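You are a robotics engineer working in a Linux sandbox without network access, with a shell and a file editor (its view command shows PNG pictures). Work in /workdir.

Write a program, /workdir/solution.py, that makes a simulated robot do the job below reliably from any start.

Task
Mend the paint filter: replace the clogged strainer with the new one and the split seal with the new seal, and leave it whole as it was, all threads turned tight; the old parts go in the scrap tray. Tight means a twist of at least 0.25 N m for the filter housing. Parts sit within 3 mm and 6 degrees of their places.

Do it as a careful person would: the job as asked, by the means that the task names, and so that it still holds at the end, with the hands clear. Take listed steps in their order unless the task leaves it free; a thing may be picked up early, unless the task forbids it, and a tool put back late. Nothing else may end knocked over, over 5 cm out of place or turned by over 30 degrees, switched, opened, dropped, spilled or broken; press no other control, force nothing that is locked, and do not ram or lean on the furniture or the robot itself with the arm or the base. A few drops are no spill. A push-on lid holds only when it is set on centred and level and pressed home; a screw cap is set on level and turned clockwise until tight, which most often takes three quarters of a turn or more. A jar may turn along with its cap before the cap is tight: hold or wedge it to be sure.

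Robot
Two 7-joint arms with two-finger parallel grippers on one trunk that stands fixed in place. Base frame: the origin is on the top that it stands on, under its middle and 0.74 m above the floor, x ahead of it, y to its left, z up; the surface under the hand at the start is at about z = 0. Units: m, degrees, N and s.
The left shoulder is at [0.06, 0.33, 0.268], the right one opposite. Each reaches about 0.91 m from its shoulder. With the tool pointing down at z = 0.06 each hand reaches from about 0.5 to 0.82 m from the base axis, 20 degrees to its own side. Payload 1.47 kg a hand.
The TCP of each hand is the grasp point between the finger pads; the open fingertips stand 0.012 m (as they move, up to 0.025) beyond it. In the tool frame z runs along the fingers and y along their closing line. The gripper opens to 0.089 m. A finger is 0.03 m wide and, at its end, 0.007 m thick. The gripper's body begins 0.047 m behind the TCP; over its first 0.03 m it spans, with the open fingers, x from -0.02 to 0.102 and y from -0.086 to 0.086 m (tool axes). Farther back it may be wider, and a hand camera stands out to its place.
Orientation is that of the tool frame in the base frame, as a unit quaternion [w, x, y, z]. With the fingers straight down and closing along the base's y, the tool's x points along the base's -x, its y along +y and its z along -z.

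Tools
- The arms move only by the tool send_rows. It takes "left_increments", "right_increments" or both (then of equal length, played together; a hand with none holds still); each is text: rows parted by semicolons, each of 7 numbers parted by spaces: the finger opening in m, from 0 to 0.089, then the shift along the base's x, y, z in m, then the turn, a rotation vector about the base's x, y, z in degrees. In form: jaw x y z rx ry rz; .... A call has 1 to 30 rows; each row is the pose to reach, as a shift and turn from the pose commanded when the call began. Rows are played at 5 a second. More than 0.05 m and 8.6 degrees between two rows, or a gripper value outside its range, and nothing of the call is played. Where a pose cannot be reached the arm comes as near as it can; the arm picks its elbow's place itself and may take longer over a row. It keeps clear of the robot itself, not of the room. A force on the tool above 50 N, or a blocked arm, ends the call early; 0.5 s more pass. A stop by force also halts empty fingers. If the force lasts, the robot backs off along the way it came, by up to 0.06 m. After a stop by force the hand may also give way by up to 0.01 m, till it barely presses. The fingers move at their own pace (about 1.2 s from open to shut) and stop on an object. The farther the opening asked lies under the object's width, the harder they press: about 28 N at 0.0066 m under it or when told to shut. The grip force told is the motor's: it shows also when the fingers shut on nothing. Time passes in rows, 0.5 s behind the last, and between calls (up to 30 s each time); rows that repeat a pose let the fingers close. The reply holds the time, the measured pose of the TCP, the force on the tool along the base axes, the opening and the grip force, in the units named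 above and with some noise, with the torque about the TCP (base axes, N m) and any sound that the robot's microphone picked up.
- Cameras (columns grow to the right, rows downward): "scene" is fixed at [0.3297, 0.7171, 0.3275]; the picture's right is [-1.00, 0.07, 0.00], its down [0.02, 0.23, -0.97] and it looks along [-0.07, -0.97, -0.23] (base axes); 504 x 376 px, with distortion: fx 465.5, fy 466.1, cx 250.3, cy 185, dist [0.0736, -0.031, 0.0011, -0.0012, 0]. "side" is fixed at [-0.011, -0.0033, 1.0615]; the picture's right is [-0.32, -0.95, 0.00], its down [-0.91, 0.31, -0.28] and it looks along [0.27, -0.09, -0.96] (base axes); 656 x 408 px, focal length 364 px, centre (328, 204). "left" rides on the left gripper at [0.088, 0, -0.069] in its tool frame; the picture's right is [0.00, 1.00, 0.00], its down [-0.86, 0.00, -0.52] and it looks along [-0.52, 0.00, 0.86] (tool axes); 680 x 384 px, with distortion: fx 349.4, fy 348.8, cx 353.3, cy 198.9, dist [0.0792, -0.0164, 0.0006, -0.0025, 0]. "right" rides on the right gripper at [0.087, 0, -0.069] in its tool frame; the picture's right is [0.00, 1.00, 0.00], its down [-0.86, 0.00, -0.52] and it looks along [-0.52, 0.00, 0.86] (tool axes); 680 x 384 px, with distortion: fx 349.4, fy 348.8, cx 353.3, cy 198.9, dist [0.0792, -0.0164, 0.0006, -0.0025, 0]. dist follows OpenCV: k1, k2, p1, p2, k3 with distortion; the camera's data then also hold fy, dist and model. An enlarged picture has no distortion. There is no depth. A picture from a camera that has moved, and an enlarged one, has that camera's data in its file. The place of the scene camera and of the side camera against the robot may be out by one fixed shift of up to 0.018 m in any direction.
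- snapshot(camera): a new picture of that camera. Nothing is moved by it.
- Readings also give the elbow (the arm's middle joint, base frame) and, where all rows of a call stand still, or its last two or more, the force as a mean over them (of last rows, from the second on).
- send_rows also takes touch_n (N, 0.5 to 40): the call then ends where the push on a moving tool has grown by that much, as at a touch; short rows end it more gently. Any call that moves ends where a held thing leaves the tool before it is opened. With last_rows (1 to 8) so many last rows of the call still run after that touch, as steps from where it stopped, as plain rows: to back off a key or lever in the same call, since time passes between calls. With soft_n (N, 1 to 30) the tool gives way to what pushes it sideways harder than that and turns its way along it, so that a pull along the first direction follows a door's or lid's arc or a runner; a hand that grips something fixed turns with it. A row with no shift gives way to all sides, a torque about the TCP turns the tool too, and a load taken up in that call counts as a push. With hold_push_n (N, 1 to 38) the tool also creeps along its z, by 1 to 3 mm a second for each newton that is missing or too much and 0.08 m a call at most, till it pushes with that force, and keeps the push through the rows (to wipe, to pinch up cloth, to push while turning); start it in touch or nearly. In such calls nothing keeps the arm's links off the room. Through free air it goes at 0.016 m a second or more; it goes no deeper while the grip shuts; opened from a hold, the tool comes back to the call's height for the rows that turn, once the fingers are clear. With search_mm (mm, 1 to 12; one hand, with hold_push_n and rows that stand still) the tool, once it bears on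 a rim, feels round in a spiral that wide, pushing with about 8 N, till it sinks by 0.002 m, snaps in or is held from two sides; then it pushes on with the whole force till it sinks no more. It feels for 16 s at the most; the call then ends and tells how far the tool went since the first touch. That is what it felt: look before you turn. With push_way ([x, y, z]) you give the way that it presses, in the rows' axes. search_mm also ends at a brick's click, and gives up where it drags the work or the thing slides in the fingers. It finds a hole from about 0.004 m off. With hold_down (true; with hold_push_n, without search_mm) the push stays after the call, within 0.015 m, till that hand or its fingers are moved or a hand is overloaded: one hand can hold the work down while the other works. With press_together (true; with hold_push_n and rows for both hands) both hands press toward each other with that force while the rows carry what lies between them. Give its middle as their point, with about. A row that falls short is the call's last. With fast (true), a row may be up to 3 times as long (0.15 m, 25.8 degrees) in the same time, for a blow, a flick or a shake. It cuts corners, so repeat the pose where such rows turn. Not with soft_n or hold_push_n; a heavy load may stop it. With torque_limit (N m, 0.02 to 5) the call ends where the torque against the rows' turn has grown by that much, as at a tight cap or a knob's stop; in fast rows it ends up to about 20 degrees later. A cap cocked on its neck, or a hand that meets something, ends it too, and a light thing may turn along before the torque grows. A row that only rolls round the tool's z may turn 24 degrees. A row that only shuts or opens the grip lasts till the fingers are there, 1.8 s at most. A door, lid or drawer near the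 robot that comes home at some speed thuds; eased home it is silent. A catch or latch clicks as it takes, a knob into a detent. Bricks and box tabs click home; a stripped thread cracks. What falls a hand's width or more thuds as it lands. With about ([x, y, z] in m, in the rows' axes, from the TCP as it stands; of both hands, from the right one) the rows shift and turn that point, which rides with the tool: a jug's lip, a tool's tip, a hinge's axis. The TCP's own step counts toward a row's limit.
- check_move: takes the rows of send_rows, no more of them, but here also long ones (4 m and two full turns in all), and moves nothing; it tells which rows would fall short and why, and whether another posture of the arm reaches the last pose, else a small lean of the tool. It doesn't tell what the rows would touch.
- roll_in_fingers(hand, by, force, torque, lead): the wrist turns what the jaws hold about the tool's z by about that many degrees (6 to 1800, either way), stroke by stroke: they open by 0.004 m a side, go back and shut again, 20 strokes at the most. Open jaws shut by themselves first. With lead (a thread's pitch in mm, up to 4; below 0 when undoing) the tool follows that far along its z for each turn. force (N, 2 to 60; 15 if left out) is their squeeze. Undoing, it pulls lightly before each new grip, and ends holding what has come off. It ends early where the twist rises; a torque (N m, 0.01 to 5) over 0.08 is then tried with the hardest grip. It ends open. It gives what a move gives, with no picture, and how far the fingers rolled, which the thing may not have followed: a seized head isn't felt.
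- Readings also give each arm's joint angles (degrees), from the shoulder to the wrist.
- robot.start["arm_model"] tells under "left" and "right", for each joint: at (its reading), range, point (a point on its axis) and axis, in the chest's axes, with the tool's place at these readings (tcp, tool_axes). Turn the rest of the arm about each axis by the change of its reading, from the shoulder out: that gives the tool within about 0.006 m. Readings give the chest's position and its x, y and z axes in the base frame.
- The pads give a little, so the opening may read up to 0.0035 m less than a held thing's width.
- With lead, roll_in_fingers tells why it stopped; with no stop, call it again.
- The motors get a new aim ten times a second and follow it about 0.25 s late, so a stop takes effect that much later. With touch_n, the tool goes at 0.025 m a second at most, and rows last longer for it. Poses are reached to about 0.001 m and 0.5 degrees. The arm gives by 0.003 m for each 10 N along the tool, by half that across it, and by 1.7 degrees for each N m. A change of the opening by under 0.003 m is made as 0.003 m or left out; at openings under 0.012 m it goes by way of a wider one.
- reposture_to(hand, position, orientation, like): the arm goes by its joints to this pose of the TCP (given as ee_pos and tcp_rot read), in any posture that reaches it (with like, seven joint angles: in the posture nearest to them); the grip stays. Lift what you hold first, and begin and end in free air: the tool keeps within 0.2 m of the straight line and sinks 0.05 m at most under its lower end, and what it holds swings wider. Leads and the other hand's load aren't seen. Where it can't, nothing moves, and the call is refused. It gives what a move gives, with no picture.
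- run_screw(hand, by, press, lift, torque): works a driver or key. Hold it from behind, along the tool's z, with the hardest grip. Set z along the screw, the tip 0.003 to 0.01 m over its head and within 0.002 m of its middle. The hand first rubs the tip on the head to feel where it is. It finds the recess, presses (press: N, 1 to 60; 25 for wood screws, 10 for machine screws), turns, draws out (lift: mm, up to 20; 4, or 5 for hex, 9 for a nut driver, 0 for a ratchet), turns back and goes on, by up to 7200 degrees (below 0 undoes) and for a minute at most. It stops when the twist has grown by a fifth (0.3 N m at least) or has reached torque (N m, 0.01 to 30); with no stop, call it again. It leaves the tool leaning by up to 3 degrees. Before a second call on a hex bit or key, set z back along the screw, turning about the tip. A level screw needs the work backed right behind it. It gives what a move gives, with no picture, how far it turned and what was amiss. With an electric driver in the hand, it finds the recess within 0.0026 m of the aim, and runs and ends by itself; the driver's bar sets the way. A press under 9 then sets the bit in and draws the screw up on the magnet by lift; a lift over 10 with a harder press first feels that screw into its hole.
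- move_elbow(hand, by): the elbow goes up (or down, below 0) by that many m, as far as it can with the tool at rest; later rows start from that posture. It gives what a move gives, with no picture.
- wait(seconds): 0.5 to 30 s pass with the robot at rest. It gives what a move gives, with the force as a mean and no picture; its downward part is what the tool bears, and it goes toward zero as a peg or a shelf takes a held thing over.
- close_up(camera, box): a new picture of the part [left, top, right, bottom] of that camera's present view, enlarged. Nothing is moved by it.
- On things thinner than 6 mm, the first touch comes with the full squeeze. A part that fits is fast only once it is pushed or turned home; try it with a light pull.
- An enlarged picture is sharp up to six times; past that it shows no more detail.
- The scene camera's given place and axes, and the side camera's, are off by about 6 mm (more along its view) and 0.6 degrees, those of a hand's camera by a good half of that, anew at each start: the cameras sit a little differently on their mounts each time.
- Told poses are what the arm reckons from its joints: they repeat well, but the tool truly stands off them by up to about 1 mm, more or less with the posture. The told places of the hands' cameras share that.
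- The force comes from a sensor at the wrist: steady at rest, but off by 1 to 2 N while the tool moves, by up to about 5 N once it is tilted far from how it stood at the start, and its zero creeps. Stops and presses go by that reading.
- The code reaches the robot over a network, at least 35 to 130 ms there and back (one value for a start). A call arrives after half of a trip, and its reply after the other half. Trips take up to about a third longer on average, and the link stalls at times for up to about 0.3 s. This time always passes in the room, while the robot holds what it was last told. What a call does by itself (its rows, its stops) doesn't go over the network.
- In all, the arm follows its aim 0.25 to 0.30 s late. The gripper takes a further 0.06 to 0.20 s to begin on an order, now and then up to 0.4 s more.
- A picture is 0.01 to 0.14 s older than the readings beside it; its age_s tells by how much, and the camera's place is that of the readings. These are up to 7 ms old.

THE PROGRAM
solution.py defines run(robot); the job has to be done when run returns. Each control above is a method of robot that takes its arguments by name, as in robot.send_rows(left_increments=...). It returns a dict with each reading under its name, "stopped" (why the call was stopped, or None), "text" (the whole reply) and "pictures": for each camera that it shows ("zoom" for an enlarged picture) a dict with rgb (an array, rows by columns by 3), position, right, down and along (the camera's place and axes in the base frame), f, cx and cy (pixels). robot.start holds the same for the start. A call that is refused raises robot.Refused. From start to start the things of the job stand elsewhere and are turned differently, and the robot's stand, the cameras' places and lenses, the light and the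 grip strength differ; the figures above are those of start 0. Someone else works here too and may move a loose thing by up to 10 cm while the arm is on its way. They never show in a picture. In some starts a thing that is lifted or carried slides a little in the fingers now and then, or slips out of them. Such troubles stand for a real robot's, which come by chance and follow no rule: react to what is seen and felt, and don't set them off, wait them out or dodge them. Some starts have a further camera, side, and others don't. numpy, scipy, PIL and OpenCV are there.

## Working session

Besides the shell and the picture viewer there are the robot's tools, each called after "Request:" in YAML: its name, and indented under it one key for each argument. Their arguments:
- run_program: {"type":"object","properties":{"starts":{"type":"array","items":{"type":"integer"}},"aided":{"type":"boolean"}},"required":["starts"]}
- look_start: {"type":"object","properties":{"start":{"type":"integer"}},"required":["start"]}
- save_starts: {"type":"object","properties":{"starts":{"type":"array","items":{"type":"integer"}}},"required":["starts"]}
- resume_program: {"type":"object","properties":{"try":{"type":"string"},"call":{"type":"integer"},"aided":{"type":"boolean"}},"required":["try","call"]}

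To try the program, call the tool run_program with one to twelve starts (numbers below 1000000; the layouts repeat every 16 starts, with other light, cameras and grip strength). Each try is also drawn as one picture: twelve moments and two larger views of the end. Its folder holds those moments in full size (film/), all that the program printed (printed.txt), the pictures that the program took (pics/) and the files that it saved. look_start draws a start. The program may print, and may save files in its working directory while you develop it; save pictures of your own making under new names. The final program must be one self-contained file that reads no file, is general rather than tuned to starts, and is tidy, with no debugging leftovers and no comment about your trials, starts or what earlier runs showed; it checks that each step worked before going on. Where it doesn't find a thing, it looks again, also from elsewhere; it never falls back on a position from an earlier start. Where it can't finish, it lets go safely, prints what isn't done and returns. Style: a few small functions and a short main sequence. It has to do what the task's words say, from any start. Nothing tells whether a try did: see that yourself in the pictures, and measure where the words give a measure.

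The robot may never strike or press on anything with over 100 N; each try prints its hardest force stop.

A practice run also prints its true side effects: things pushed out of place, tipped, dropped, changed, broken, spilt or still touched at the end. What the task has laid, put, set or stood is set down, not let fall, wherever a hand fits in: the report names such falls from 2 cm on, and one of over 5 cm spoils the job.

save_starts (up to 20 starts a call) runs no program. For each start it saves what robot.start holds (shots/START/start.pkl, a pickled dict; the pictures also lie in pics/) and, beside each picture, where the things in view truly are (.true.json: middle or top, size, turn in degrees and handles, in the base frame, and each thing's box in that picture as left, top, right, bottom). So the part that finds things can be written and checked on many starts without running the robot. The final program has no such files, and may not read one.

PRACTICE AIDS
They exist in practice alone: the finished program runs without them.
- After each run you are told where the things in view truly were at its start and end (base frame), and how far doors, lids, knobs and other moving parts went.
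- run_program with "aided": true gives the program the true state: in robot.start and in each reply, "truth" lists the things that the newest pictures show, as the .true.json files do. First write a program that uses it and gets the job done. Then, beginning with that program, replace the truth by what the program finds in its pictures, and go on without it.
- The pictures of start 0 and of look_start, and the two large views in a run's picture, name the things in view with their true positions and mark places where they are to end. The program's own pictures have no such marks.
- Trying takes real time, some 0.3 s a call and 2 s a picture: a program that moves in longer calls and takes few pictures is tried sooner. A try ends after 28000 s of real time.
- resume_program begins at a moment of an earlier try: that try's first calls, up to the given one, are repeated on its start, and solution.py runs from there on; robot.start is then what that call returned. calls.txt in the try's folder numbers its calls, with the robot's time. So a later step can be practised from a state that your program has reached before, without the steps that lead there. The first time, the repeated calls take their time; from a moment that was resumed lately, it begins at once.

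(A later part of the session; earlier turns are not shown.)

```bash
cd /workdir; wc -l dev/main.py; sed -n 1,330p dev/main.py
```

```text
1031 dev/main.py
"""Mend the paint filter: take it apart, swap the strainer and the seal, and screw it together again."""
from collections import namedtuple
from contextlib import suppress
from functools import cached_property
from itertools import product

import cv2
import numpy as np
from scipy import ndimage, optimize
from scipy.spatial.transform import Rotation

# knob: radius and height of what stands on the closed top of a cap; seat: height of the part's foot in the filter;
# entry: height at which it first meets the filter; grasp: height of the TCP over its foot;
# edges: the least score of its outline where it stands; sure: the score of a pose that leaves no doubt.
Part = namedtuple("Part", "name colour radius bore height knob seat entry grasp edges sure")
HOUSING = Part("housing", "dark", 0.025, 0.019, 0.110, (0.018, 0.0035), 0.060, 0.071, 0.090, 0.17, 0.2)
RETAINER = Part("retainer", "red", 0.014, 0.009, 0.016, (0.0065, 0.006), 0.141, 0.151, 0.027, 0.3, 0.33)
CORE = Part("core", "dark", 0.008, 0, 0.094, None, 0.056, 0.071, 0.090, 0.26, 0.36)
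NEW_STRAINER = Part("new strainer", "blue", 0.013, 0.0088, 0.070, None, 0.071, 0.151, 0.064, 0.26, 0.21)
NEW_SEAL = Part("new seal", "green", 0.026, 0.019, 0.009, None, 0.051, 0.071, 0.0238, 0.26, 0.26)
OLD_STRAINER = NEW_STRAINER._replace(name="clogged strainer", colour="pale")
OLD_SEAL = NEW_SEAL._replace(name="split seal", colour="brown")

THREAD_LENGTH, THREAD_PITCH, TIGHT = 0.0048, 1.5, 0.5
TRAY_HALF, TRAY_RIM, TRAY_FLOOR = np.array([0.08, 0.065]), 0.035, 0.004
OPEN, CARRY, LOOK, SURVEY = 0.089, 0.2, 0.22, 0.42
ALL_ROUND = range(-150, 151, 60)
UP = np.array([0.0, 0.0, 1.0])
CELL = 0.005
GRID = np.stack(np.meshgrid(np.arange(-0.1, 0.95, CELL), np.arange(-0.75, 0.75, CELL), indexing="ij"), -1)
# The rounds of a search for a pose: how many guesses are kept, how many each begets, and how far those scatter.
ROUNDS = ((400, 25, 0.004), (600, 5, 0.002), (100, 20, 0.002), (50, 30, 0.0015), (20, 50, 0.001), (10, 50, 0.0005),
          (1, 1, 0))
CLEAR_EDGE, FAINT = 0.35, 0.03
Find = namedtuple("Find", "score middle axis floor")
Pose = namedtuple("Pose", "point twist pitch cost")


class Trouble(Exception):
    """A step that could not be done."""


class Slipped(Trouble):
    """The held part left the fingers, or is caught and has to be let go."""


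# ---------------------------------------------------------------- geometry

def wrap(degrees):
    return (degrees + 180) % 360 - 180


def unit(vectors):
    return vectors / np.linalg.norm(vectors, axis=-1, keepdims=True)


def apart(a, b):
    return np.linalg.norm(np.asarray(a)[..., :2] - np.asarray(b)[..., :2], axis=-1)


def count_near(places, point):
    return sum(apart(place, point) < 0.02 for place in places)


def azimuth(vector):
    return np.degrees(np.arctan2(vector[1], vector[0]))


def at_height(points, z):
    xy = np.asarray(points, float)[..., :2]
    return np.concatenate([xy, np.full(xy.shape[:-1] + (1,), z)], -1)


def turned(degrees):
    return Rotation.from_euler("z", degrees, degrees=True)


def tilt(axis):
    return np.degrees(np.arccos(np.clip(axis[2], -1, 1)))


def pointing_down(heading, pitch=0):
    """The tool's orientation with the camera's side toward heading, and the fingers swung that way by pitch."""
    return Rotation.from_euler("ZXY", [heading, 180, pitch], degrees=True)


def circle(radius, z, count=8):
    angles = np.arange(count) * 2 * np.pi / count
    return np.c_[radius * np.cos(angles), radius * np.sin(angles), np.full(count, z)]


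def square(half, step):
    ticks = np.arange(-half, half + step / 2, step)
    return at_height(np.stack(np.meshgrid(ticks, ticks), -1).reshape(-1, 2), 0)


def cells(points):
    """The map's cells under these points."""
    return tuple(np.round((points[:, :2] - GRID[0, 0]) / CELL).astype(int).clip(0, np.array(GRID.shape[:2]) - 1).T)


def fingertip(gap):
    """How far the fingertips stand beyond the TCP at this opening."""
    return np.sqrt(0.055 ** 2 - (gap / 2 - 0.009) ** 2) - 0.030


def opening(part):
    """The opening that passes over a part: least for a seal, which may lie in a narrow gap."""
    return 2 * part.radius + (0.009 if part.height < 0.01 else 0.016)


def finger_points(gap):
    """Points in the ends of the fingers, in the tool frame."""
    return np.array([[x, sign * (gap / 2 + out), fingertip(gap) - up]
                     for up, half in ((0.002, 0.015), (0.015, 0.02), (0.03, 0.022)) for x in np.linspace(-half, half, 7)
                     for sign in (-1, 1) for out in (0, 0.004, 0.008)])


def gripper_points(gap):
    """Points on the gripper and the wrist, in the tool frame."""
    tip = fingertip(gap)
    finger = ((0, 0), (0.008, 0), (0.016, 0.025), (0.03, 0.04), (0.042, 0.055))
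    points = [[x, sign * (gap / 2 + out), tip - up]
              for x in (-0.016, 0, 0.016) for sign in (-1, 1) for out, up in finger]
    points += [[x, y, -0.047] for x in np.arange(-0.025, 0.111, 0.015) for y in np.linspace(-0.05, 0.05, 7)]
    return np.vstack([points, *(circle(0.048, z, 12) for z in np.arange(-0.08, -0.3, -0.035))])


# ---------------------------------------------------------------- seeing

def sample(image, pixels):
    grid = pixels.reshape(len(pixels), -1, 2).astype(np.float32)
    return cv2.remap(image, grid, None, cv2.INTER_LINEAR).reshape(pixels.shape[:-1])


class View:
    """One picture of a hand's camera, with its colours balanced on the grey fingers."""

    def __init__(self, picture, tcp, tool, gap, bias=(0, 0, 0)):
        self.lens = picture["f"], picture["fy"], picture["cx"], picture["cy"], *picture["dist"]
        self.eye = np.array(picture["position"]) - tool.apply(bias)
        self.axes = np.array([picture[axis] for axis in ("right", "down", "along")])
        self.tcp, self.tool = tcp, tool
        self.clear = np.ones(picture["rgb"].shape[:2], np.float32)
        tip = fingertip(gap) + 0.002
        for sign in (-1, 1):
            self.hide(tcp + tool.apply([[x, sign * (gap / 2 + out), z] for x in (-0.016, 0.016)
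                                        for out, z in ((-0.002, tip), (0.008, tip), (-0.002, -0.03), (0.018, -0.03))]))
        level = np.log(cv2.GaussianBlur(picture["rgb"].astype(np.float32), (0, 0), 0.8) + 8)
        self.light = level.mean(-1)
        self.steepness = ndimage.gaussian_gradient_magnitude(self.light, 1.0)
        self.chroma = level[..., :2] - level[..., 1:]
        self.chroma -= np.median(self.chroma[cv2.erode(1 - self.clear, np.ones((25, 25))) > 0], 0)
        self.clear[:4] = 0
        self.colours = {}

    def project(self, points):
        fx, fy, cx, cy, k1, k2, p1, p2, k3 = self.lens
        x, y, z = np.tensordot(self.axes, points - self.eye, (1, -1)).astype(np.float32)
        z = np.maximum(z, 0.01)
        x, y = np.clip(x / z, -1.6, 1.6), np.clip(y / z, -1.2, 1.2)
        r = x * x + y * y
        gain = 1 + r * (k1 + r * (k2 + r * k3))
        return np.stack([fx * (x * gain + 2 * p1 * x * y + p2 * (r + 2 * x * x)) + cx,
                         fy * (y * gain + 2 * p2 * x * y + p1 * (r + 2 * y * y)) + cy], -1)

    def hide(self, corners):
        """Leave out what lies behind a known body with these corners."""
        cv2.fillConvexPoly(self.clear, cv2.convexHull(self.project(corners).astype(np.int32)), 0)

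    def colour(self, name):
        """How well each pixel fits a colour, from 0 to 1."""
        if name in self.colours:
            return self.colours[name]
        red, green = np.moveaxis(self.chroma, -1, 0)
        shade = np.percentile(self.light, 75) - self.light
        grain = ndimage.gaussian_filter(self.steepness, 2)
        fits = {"red": (red - green - 0.3) / 0.3,
                "green": np.minimum(-red, green) / 0.15 - 0.3,
                "blue": cv2.dilate(np.minimum(-red, -green), np.ones((5, 5))) / 0.1 - 0.7,
                "wood": np.minimum((0.5 * red + 0.87 * green) / 0.1, 3 - abs(0.87 * red - 0.5 * green) / 0.06),
                "brown": np.minimum((0.87 * red - 0.5 * green) / 0.06, 2 - red / 0.4),
                "pale": np.min([grain / 0.02 - 1, 2 - shade / 0.2, 3 + (red + green) / 0.1], 0),
                "dark": np.minimum(shade / 0.3 - 0.5, 3 - np.hypot(red, green) / 0.08)}
        return self.colours.setdefault(name, np.clip(fits[name], 0, 1))

    @cached_property
    def bench(self):
        """The pixels that show bare wood: large smooth warm patches, and the pale wear that joins them."""
        warm, rosy = self.chroma @ [0.5, 0.87], self.chroma @ [0.87, -0.5]
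        plain = (warm < 0.6) & (abs(rosy) < 0.12) & (self.clear > 0)
        plain &= self.steepness < 0.03
        patches, _ = ndimage.label(ndimage.binary_opening(plain & (warm > 0.14), iterations=3))
        bare = (np.bincount(patches.ravel()) > 1500)[patches] & (patches > 0)
        if bare.any():
            pale = (warm > 0.04) & (self.light > np.median(self.light[bare]) - 0.1)
            woody = ndimage.binary_opening(plain & (pale | (warm > 0.14)), iterations=3)
            bare = ndimage.binary_propagation(bare, mask=woody)
            specks, _ = ndimage.label(~bare)
            bare |= (np.bincount(specks.ravel()) < 120)[specks]
        return cv2.erode(bare * self.clear, np.ones((5, 5)))

    @cached_property
    def slopes(self):
        right, down = np.gradient(np.dstack([self.light, 1.5 * self.chroma]), axis=(1, 0))
        return (right * right).sum(-1), (right * down).sum(-1), (down * down).sum(-1)

    def edge_score(self, points, tangents, shown, cap=np.inf):
        """How strongly the picture shows edges through these points along these tangents, and what share it sees."""
        pixels = self.project(points)
        x, y = np.moveaxis(unit(self.project(points + 0.001 * tangents) - pixels + 1e-9), -1, 0)
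        xx, xy, yy = (sample(image, pixels) for image in self.slopes)
        contrast = np.maximum((xx - yy) * (y * y - x * x) - 4 * xy * x * y, 0) ** 0.25
        weights = sample(self.clear, pixels) * shown / shown.sum(-1, keepdims=True)
        return (np.minimum(contrast, cap) * weights).sum(-1), weights.sum(-1)


def frames(axes, toward):
    """For each axis, the rows of a frame that has it as z and has x leaning toward a direction."""
    side = unit(np.cross(axes, toward))
    return np.stack(np.broadcast_arrays(np.cross(side, axes), side, axes), -2)


def outline(part, feet, axes, eye):
    """For each pose of a part: points on its edges, their tangents, and which of them are seen from eye."""
    frame = frames(axes, eye - feet)
    distance, _, level = np.einsum("nij,nj->in", frame, eye - feet)[..., None]
    cylinders = [(part.radius, 0, part.height, True)]
    if part.knob:
        cylinders.append((part.knob[0], part.height, part.height + part.knob[1], level > -0.3 * distance))
    edges = []
    for radius, low, high, shown in cylinders:
        limb = np.minimum(radius / distance, 1)
        for z, faces_eye in ((low, level < 0), (high, level > high)):
            rim = circle(radius, z, int(1800 * radius) + 8)
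            edges.append((rim, np.cross(UP, rim) / radius, shown & (faces_eye | (rim[:, 0] > radius * limb))))
        steps = np.arange(low + 0.002, high - 0.001, 0.003)
        for across in (-np.sqrt(1 - limb ** 2), np.sqrt(1 - limb ** 2)):
            side = np.stack(np.broadcast_arrays(radius * limb, radius * across, steps), -1)
            edges.append((side, UP, shown & (limb < 1)))
    open_ends = 0 if not part.bore else 1 if part.knob else 2
    for z, faces_eye in ((0, level < 0), (part.height, level > part.height))[:open_ends]:
        rim = circle(part.bore, z, int(1800 * part.bore) + 8)
        edges.append((rim, np.cross(UP, rim) / part.bore, faces_eye))
    edges = [np.broadcast_arrays(points, tangents, shown[..., None]) for points, tangents, shown in edges]
    points, tangents, shown = (np.concatenate(column, 1) for column in zip(*edges))
    return feet[:, None] + points @ frame, tangents @ frame, shown[..., 0]


def fit_outline(view, part, foot, reach):
    """Slide the outline of a standing part onto the picture's edges; gives its foot and the score."""
    for shifts in (square(reach, 0.001), square(0.001, 0.0002)):
        scores, _ = view.edge_score(*outline(part, foot + shifts, UP, view.eye))
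        foot = foot + shifts[scores.argmax()]
    return foot, scores.max()


def colour_share(views, colour, points, spread=1):
    """How much of each set of points shows a colour."""
    total, seen = 0, 0.3
    for view in views:
        pixels = view.project(points)
        total += sample(cv2.dilate(view.colour(colour), np.ones((spread, spread))) * view.clear, pixels).mean(-1)
        seen += sample(view.clear, pixels).mean(-1)
    return total / seen


def solidity(views, points):
    """Near 1 for each set of points through which no view sees bare wood."""
    return np.prod([1 - sample(view.bench, view.project(points)).mean(-1) for view in views], 0)


def colour_score(views, colour, inside, outside, feet):
    """For each foot, how much more of a colour lies on the points inside a thing than on those around it."""
    return colour_share(views, colour, feet[:, None] + inside, 3) - colour_share(views, colour, feet[:, None] + outside)


def colour_points(part):
    """Points that show a standing part's colour, and points around it that do not."""
    tube = part.bore and not part.knob
    wall = (part.radius + part.bore) / 2 if tube else 0.8 * part.radius
    levels = (0.003, part.height - 0.003) if tube else np.linspace(0.003, part.height - 0.002, 4)
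    return (np.vstack([circle(wall, z, 16 // len(levels)) for z in levels]),
            np.vstack([circle(part.radius + 0.017, z) for z in (part.height / 2, part.height)]))


def peaks(places, scores, count, spacing):
    """The best-scoring places, well apart from each other."""
    for _ in range(count):
        place, score = places[scores.argmax()], scores.max()
        scores = np.where(apart(places, place) < spacing, -1, scores)
        if score > 0.04:
            yield place, score


def spot(views, part, feet):
    """The likeliest of these feet for a standing part, by colour and outline; None if it is not there."""
    inside, outside = colour_points(part)
    best, found = 0, None
    for guess, colour in peaks(feet, colour_score(views, part.colour, inside, outside, feet), 6, 0.03):
        fits = [fit_outline(view, part, guess, 0.016) for view in views
                if sample(view.clear, view.project(guess + inside)).mean() > 0.9]
        edges = np.percentile([score for _, score in fits] or [0], 75)
        dbg('  cand', part.name, guess, colour, edges, len(fits))
        if edges > part.edges and colour * edges ** 2 > best:
            best, found = colour * edges ** 2, np.median([foot for foot, _ in fits], 0)
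    return found


def resting_height(part, axes):
    """How high the middle of a part is when it rests on a level top with these axes."""
    corners = [(part.radius, -part.height / 2), (part.radius, part.height / 2)]
    if part.knob:
        corners.append((part.knob[0], part.height / 2 + part.knob[1]))
    return np.max([radius * np.hypot(axes[..., 0], axes[..., 1]) - z * axes[..., 2] for radius, z in corners], 0)


def ribs(views, middle, axis):
    """How strongly the housing shows ribs on the half that this axis points to."""
    wall = np.linspace(0.012, 0.042, 20)[:, None, None] * UP + circle(HOUSING.radius, 0, 100)[np.arange(-14, 15)]
    shades = [sample(view.light, view.project(middle + wall @ frames(axis, view.eye - middle))).mean(0)
              for view in views]
    return abs(np.diff(shades, 3)).mean()


def first_guesses(part, place, random):
    """Many middles and axes with which a part might lie near a place on the bench, or sit on its seat."""
    if place[2]:
        axes = unit(UP + random.normal(size=(3000, 3)) * random.choice([0.01, 0.2], (3000, 1)))
        middles = random.choice(square(0.004, 0.002), len(axes)) + at_height(axes, 0) * part.height / 4
```

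```bash
cd /workdir; sed -n 330,700p dev/main.py
```

```text
        middles = random.choice(square(0.004, 0.002), len(axes)) + at_height(axes, 0) * part.height / 4
    else:
        kinds = random.choice([[1, 1, 1], [1, 1, 0.01], [0.01, 0.01, 1]], 30000, p=[0.45, 0.45, 0.1])
        axes = unit(random.normal(size=kinds.shape) * kinds)
        middles = random.choice(square(0.01 + part.height / 2, 0.002), len(axes))
    middles[:, 2] = resting_height(part, axes) + np.maximum(random.normal(-0.008, 0.015, len(axes)), 0)
    return place + middles, axes


def pose_scores(views, earlier, part, floor, middles, axes):
    """How well poses fit a part's colour, where the earlier views lack it, and its outline (if they are few)."""
    points = middles[:, None] + (colour_points(part)[0] - part.height / 2 * UP) @ frames(axes, UP + 0.01)
    floating = abs(middles[:, 2] - floor - resting_height(part, axes))
    scores = colour_share(views, part.colour, points) * solidity(views, points)
    scores = scores / (1 + np.minimum(floating, 0.01) / 0.04)
    if len(axes) <= 3000:
        feet = middles - axes * part.height / 2
        edges, seen = np.sum([view.edge_score(*outline(part, feet, axes, view.eye), CLEAR_EDGE) for view in views], 0)
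        scores *= (edges / CLEAR_EDGE / (seen + 0.3)) ** 2
    return scores if floor else scores * (1 - 0.8 * colour_share(earlier, part.colour, points)) ** 2


def find_pose(views, earlier, part, place):
    """How a part lies near a place: guesses close in on the best fit, and upright is preferred if it fits too."""
    random, floor = np.random.default_rng(0), place[2]
    middles, axes = first_guesses(part, place, random)
    for kept, brood, scatter in ROUNDS:
        scores = pose_scores(views, earlier, part, floor, middles, axes)
        best = np.repeat(np.argsort(-scores)[:kept], brood)
        middles = middles[best] + random.normal(0, scatter, (len(best), 3))
        axes = unit(axes[best] + random.normal(0, scatter / max(part.height / 2, part.radius), (len(best), 3)))
    score, middle, axis = scores.max(), middles[0], axes[0]
    if ribs(views, middle, -axis) > ribs(views, middle, axis) if part is HOUSING else not part.knob and axis[2] < 0:
        axis = -axis
    dbg('  pose', part.name, place, middle, axis, score)
    foot = spot(views, part, at_height(middle, floor + THREAD_LENGTH * (part is HOUSING and floor > 0))[None])
    if foot is not None and tilt(axis) < 30:
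        upright = foot + part.height / 2 * UP
        if pose_scores(views, earlier, part, floor, upright[None], UP[None])[0] > 0.4 * score:
            return Find(1.5 * score, upright, UP, floor)
    return Find(score, middle, axis, floor)


def leads(views, earlier, part, places):
    """The places that show most of a part's colour that the earlier views did not."""
    inside = circle(np.hypot(*colour_points(part)[0][0, :2]), min(part.radius, part.height / 2))
    outside = circle(part.height / 2 + part.radius + 0.015, 0.01)
    now, before = (colour_score(pictures, part.colour, inside, outside, places) for pictures in (views, earlier))
    scores = (now - np.maximum(before, 0)) * solidity(views, places[:, None] + inside)
    return [place for place, _ in peaks(places, scores, 4, 0.06)]


def spot_tray(views, centres):
    """The tray's middle and turn, searched round these centres; None if it is not there."""
    ticks = np.linspace(-1, 1, 7)
    border = np.array([[x, y] for x in ticks for y in ticks if max(abs(x), abs(y)) == 1])
    inside = np.vstack([at_height(border * (TRAY_HALF - 0.006), 0.03), at_height(border[::3] * 0.04, 0.02)])
    outside = at_height(border * (TRAY_HALF + 0.008), 0.03)
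    centre = centres[colour_score(views, "red", circle(0.045, 0.02), circle(0.13, 0.02), centres).argmax()]
    yaw = 0
    for shifts, turns in ((square(0.04, 0.008), range(0, 180, 12)), (square(0.008, 0.002), range(-9, 10, 3))):
        scores = np.array([colour_score(views, "red", turned(yaw + turn).apply(inside),
                                        turned(yaw + turn).apply(outside), centre + shifts) for turn in turns])
        turn, shift = np.unravel_index(scores.argmax(), scores.shape)
        centre, yaw = centre + shifts[shift], yaw + turns[turn]
    dbg('  tray', centre, yaw, scores.max())
    return (centre, yaw) if scores.max() > 0.4 else None


def carve(views):
    """A map of heights over the bench: a place is free where bare wood is seen through it."""
    levels = np.r_[0:0.1:0.01, 0.1:0.42:0.02]
    free = []
    for z in levels:
        pixels = [view.project(at_height(GRID, z)) for view in views]
        bare = sum(sample(view.bench, at) > 0.5 for view, at in zip(views, pixels))
        seen = sum(sample(view.clear, at) > 0.5 for view, at in zip(views, pixels))
        free.append(bare >= np.clip(seen / 3, 1, 2))
    free = np.array(free)
    free[:5] = np.logical_and.accumulate(free[4::-1])[::-1]  # a pipe may run over bare wood
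    return np.where(free.any(0), levels[free.argmax(0)], 0.45)


# ---------------------------------------------------------------- moving

class Hand:
    """One arm with its gripper and camera."""

    def __init__(self, robot, side):
        self.robot, self.side, self.reply = robot, side, robot.start
        self.model = robot.start["arm_model"][side]
        self.base = np.array(self.model["point"][0][:2])
        self.outward = np.sign(self.base[1])
        self.sense = self.model["axis"][0][2]
        self.jaw, self.aim, self.bias = OPEN, self.tool, np.zeros(3)

    def read(self, name):
        return np.array(self.reply[f"{self.side}_{name}"])

    @property
    def position(self):
        return self.read("ee_pos")

    @property
    def tool(self):
        return Rotation.from_quat(self.read("tcp_rot"), scalar_first=True)

    @property
    def twist(self):
        """The tool's heading, counted from the direction in which the arm stretches."""
        return -self.sense * self.read("joint angles")[6]

    def orientation(self, point, twist, pitch=0):
        return pointing_down(azimuth(point[:2] - self.base) + twist, pitch)

    def link(self, joints):
        """How the angles of the first so many joints turn and shift the link behind them."""
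        turn, shift = np.eye(3), np.array(self.robot.start["chest position"])
        for axis, point, at, angle in zip(self.model["axis"], self.model["point"], self.model["at"], joints):
            step = Rotation.from_rotvec(unit(np.array(axis)) * (angle - at), degrees=True).as_matrix()
            shift, turn = shift + turn @ (point - step @ point), turn @ step
        return turn, shift

    def tool_pose(self, joints):
        turn, shift = self.link(joints)
        return turn @ self.model["tcp"] + shift, Rotation.from_matrix(turn @ np.transpose(self.model["tool_axes"]))

    def forearm(self, joints):
        """Points under the half of the forearm that is next to the wrist."""
        turn, shift = self.link(joints[:4])
        line = np.linspace(self.model["point"][3], self.model["point"][5], 11)[4:] @ turn.T + shift
        return (line[:, None] + np.vstack([circle(0.025, -0.08), circle(0.05, -0.06)])).reshape(-1, 3)

    def posture(self, point, twist, pitch=0):
        """Joint angles that reach a pose with the elbow up; None if there are none."""
        def miss(angles):
            at, tool = self.tool_pose(np.insert(angles, 2, 0))
            return np.r_[at - point, 0.2 * (tool * aim.inv()).as_rotvec()]
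        aim = self.orientation(point, twist, pitch)
        guess = [self.sense * azimuth(point[:2] - self.base), 0, 100, 0, 80, -self.sense * twist]
        bounds = (np.delete(self.model["range"], 2, 0) + [2, -2]).T
        fit = optimize.least_squares(miss, np.clip(guess, *bounds), bounds=bounds)
        return np.insert(fit.x, 2, 0) if np.linalg.norm(fit.fun) < 0.002 else None

    def note(self, reply):
        """Keep a move's reply, and give up a turn that was cut short; False if the move was stopped."""
        self.reply = reply
        if (self.aim * self.tool.inv()).magnitude() > 0.1:
            self.aim = self.tool
        if "left the tool" in (reply["stopped"] or ""):
            raise Slipped("the part left the fingers")
        return not reply["stopped"]

    def swing(self, point, aim, joints):
        try:
            reply = self.robot.reposture_to(hand=self.side, position=point.tolist(), like=[float(a) for a in joints],
                                            orientation=aim.as_quat(scalar_first=True).tolist())
        except self.robot.Refused:
            return False
        self.aim = aim
        return self.note(reply)

    def go(self, point, twist, pitch=0):
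        """Swing through free air to a pose; False where that did not work."""
        joints = self.posture(point, twist, pitch)
        return joints is not None and self.swing(point, self.orientation(point, twist, pitch), joints)

    def play(self, rows, **options):
        text = ";".join(" ".join(f"{value:.5f}" for value in (self.jaw, *row)) for row in rows)
        return self.note(self.robot.send_rows(**{f"{self.side}_increments": text}, **options))

    def slide(self, target, step=0.02, **options):
        """Line up over or under the target, then go to its height; False where a force ended the move."""
        while True:
            shift = target - self.position
            turn = (self.aim * self.tool.inv()).as_rotvec(degrees=True)
            count = int(abs(shift[2]) / step) + 1
            rows = [[*shift[:2], shift[2] * (k + 1) / count, *turn] for k in range(min(count, 28))]
            if not self.play(rows + rows[-1:] * (count <= 28), **options):
                return False
            if count <= 28 or abs(target[2] - self.position[2]) > abs(shift[2]) - step:
                return True

    def rise(self, z):
        if self.position[2] < z - 0.005:
            self.slide(at_height(self.position, z), 0.01)

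    def spin(self, twist):
        """Turn the tool on the spot."""
        by = twist - self.twist
        steps = np.linspace(0, by, int(abs(by) / 20) + 2)[1:]
        self.aim = turned(by) * self.aim
        self.play([[0, 0, 0, 0, 0, step] for step in (*steps, by)])

    def comes_away(self, height):
        """Pull lightly on what is held; False, with the hand back in place, if it is fast."""
        start = self.position
        loose = self.slide(start + height * UP, 0.002, touch_n=7)
        if not loose:
            self.slide(start, 0.002)
        return loose

    def drag(self, way):
        """Draw what is held over the bench, along the pads and then across them; False if something barred the way."""
        along = unit(at_height(self.tool.apply([1, 0, 0]), 0))
        legs = along * (along @ way), way - along * (along @ way)
        return all([self.play([[*shift, 0, 0, 0] for shift in np.linspace(0, leg + 0.001 * UP, 25)], touch_n=6)
                    for leg in legs])

    def fingers(self, gap):
        self.jaw = gap
        self.play([[0] * 6] * 3)

    def look(self):
        self.reply = self.robot.wait(seconds=0.5)
        picture = self.robot.snapshot(camera=self.side)["pictures"][self.side]
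        return View(picture, self.position, self.tool, self.read("finger_gap"), self.bias)

    def look_round(self, point, twists):
        return [self.look() for twist in sorted(twists, reverse=bool(self.twist > 0)) if self.go(point, twist)]

    def tighten(self, part):
        """Turn a part clockwise, stroke by stroke; gives how far it went until the twist rose, or 0 if it never did."""
        rolled = 0
        for _ in range(14):
            self.fingers(opening(part))
            self.spin(80)
            self.note(self.robot.roll_in_fingers(hand=self.side, by=150, lead=THREAD_PITCH, force=30, torque=TIGHT))
            self.aim = pointing_down(azimuth(self.tool.apply([1, 0, 0])))
            rolled += self.reply["fingers rolled"]
            if "rose to the torque" in (self.reply["stopped"] or ""):
                return rolled
        return 0

    def holds(self, part):
        return self.read("grip_force") > 5 and abs(self.read("finger_gap") - 2 * part.radius + 0.001) < 0.004


# ---------------------------------------------------------------- the bench

class Bench:
    """What stands where: the fixed surroundings as a map of heights, the filter, the tray and the parts."""

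    def __init__(self, views):
        self.views, self.ground = views, carve(views)
        near_wood = ndimage.uniform_filter((self.ground == 0) * 1.0, 41) > 0.15
        feet = at_height(GRID[(self.ground > 0) & near_wood], 0)
        self.feet = {part: spot(views, part, at_height(feet, part.seat * (part is HOUSING)))
                     for part in (HOUSING, NEW_SEAL, NEW_STRAINER)}
        self.tray = spot_tray(views, feet)
        self.axis, self.blocked = self.feet[HOUSING], []

    def complete(self):
        return self.tray is not None and all(foot is not None for foot in self.feet.values())

    def over_tray(self, points, margin):
        centre, yaw = self.tray
        local = (points[..., :2] - centre[:2]) @ turned(yaw).as_matrix()[:2, :2]
        return (abs(local) < TRAY_HALF + margin).all(-1)

    def take_loose_things_off_the_map(self):
        for part in (NEW_SEAL, NEW_STRAINER):
            self.ground[apart(GRID, self.feet[part]) < part.radius + 0.018] = 0
        self.ground[self.over_tray(GRID, 0.012) | self.over_tray(GRID, 0.025) & (self.ground < 0.25)] = 0
        distance = apart(GRID, self.axis)
        base = np.select([distance < 0.02, distance < 0.045, distance < 0.1], [0.071, 0.051, 0.035], 1)
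        self.ground = np.minimum(self.ground, base)

    def things(self, without):
        """A map of the heights of the tray and the parts."""
        heights = TRAY_RIM * (self.over_tray(GRID, 0.004) & ~self.over_tray(GRID, -0.012))
        for part, foot in self.feet.items():
            if part is not without:
                covered = apart(GRID, foot) < part.radius + 0.004
                heights = np.maximum(heights, (foot[2] + part.height + 0.005) * covered)
        return heights

    def by_room(self, hand, part, poses, views):
        """These poses for handling a part, those first that keep the gripper clearest."""
        maps = [(weight * share, ndimage.maximum_filter(heights * scale, size))
                for heights, weight in ((self.ground, 1), (self.things(without=part), 5))
                for size, scale, share in ((1, 1, 1), (5, 1.15, 0.2), (9, 1.3, 0.05))]
        woods = [(view, view.colour("wood")) for view in views]
        gripper, fingers = gripper_points(opening(part)), finger_points(opening(part))

        def cost(pose):
            tool = hand.orientation(pose.point, pose.twist, pose.pitch)
            body, tips = pose.point + tool.apply(gripper), pose.point + tool.apply(fingers)
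            joints = hand.posture(pose.point, pose.twist, pose.pitch)
            if joints is not None and pose.pitch > 45:
                body = np.vstack([body, hand.forearm(joints)])
            clash = sum(weight * np.clip(heights[cells(body)] - body[:, 2], 0, 0.03).sum() for weight, heights in maps)
            if woods and tips[:, 2].min() < 0.02:
                clash += 10 * (1 - np.max([sample(wood, view.project(tips)) for view, wood in woods], 0).mean())
            failed = sum(apart(pose.point, other.point) < 0.012 and abs(pose.twist - other.twist) < 15
                         for other in self.blocked if pose.pitch == other.pitch)
            return pose.cost + clash + 2 * (joints is None) + 0.5 * failed + 1e-5 * abs(pose.twist - hand.twist)
        return sorted(poses, key=cost)

    def headroom(self):
        """A map of the distances from anything tall."""
        return ndimage.distance_transform_edt(self.ground < 0.25) * CELL

    def post(self, hand, point, z):
        """The nearest place to a point where the hand can turn all round."""
        reach = apart(GRID, hand.base)
        roomy = GRID[(self.headroom() > 0.12) & (reach > 0.24) & (reach < 0.86 - 0.8 * z)]
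        return at_height(roomy[apart(roomy, point).argmin()], z)

    def room(self, part):
        """A map of the distances from anything but this part."""
        taken = (self.ground + self.things(without=part) > 0) | self.over_tray(GRID, 0)
        return ndimage.distance_transform_edt(~taken) * CELL

    def ways_out(self, part, point):
        """Level shifts that might bring a part from this point onto open bench, each with a cost: least for room."""
        room = ndimage.gaussian_filter(self.room(part), 1)
        return [(way, -20 * room[cells(point + np.linspace(0, way, 15))].mean()) for way in circle(0.04, 0, 36)]

    def free_spots(self, hand, part, near, far):
        """Bare places this near and far from the shoulder, each with a cost: least for room, close to the filter."""
        room, spots = self.room(part)[::4, ::4], at_height(GRID[::4, ::4], 0)
        reach = apart(spots, hand.base)
        costs = 0.08 * apart(spots, self.axis) - np.minimum(room, 0.1)
        usable = (near < reach) & (reach < far) & (spots[..., 0] > 0.2) & (room > 0.035)
        return sorted(zip(spots[usable], costs[usable]), key=lambda spot: spot[1])

    def tray_spots(self, hand, part):
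        """Places at the tray's ends, each with a cost: the strainer leaves the handier end to the seal."""
        centre, yaw = self.tray
        corner = at_height(TRAY_HALF - part.radius - 0.02, 0)
        spots = [at_height(centre + turned(yaw).apply(corner * [x, y, 0]), TRAY_FLOOR)
                 for x in (-1, 1) for y in (-1, 0, 1)]
        if part is OLD_SEAL:
            return [(spot, 10 * max(0.07 - apart(spot, self.feet[OLD_STRAINER]), 0)) for spot in spots]
        return [(spot, -abs(apart(spot, hand.base) - 0.45)) for spot in spots]


# ---------------------------------------------------------------- the job

def survey(robot):
    """Look over the bench with both hands, choose the working hand and fold the other arm away."""
    hands = [Hand(robot, side) for side in ("left", "right")]
    for hand in sorted(hands, key=lambda hand: hand.position[1] * hand.outward):
        hand.rise(SURVEY)
        hand.go(np.array([0.36, 0.18 * hand.outward, SURVEY]), 135 * np.sign(hand.twist))
    views = []
    for x in (0.36, 0.28, 0.44):
        for hand in hands:
            views += hand.look_round(np.array([x, 0.18 * hand.outward, SURVEY]), range(-150, 151, 75))
        bench = Bench(views)
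        if bench.complete():
            break
    else:
        raise Trouble("the filter, the new parts and the tray were not all found")
    bench.take_loose_things_off_the_map()
    places = np.array([bench.tray[0], *bench.feet.values()])
    worker, idle = sorted(hands, key=lambda hand: np.clip(abs(apart(places, hand.base) - 0.45), 0.23, 1).max())
    joints = [70, 0, -130 if apart(bench.axis, idle.base) < 0.35 else -70, 35, 0, 145, 0]
    idle.swing(*idle.tool_pose(joints), joints)
    return worker, bench


def sight_housing(hand, guess, post, reach):
    """Views from all round give the housing's foot, and how far the camera seems to sit off its told place."""
    def misses(x):
        return np.ravel([x[:2] + view.tool.apply([*x[2:], 0])[:2] - foot[:2] for view, foot in zip(views, feet)])
    views = hand.look_round(post, ALL_ROUND)
    if len(views) < 3:
        raise Trouble("the filter could not be seen from all round")
    feet = [fit_outline(view, HOUSING, guess, reach)[0] for view in views]
```

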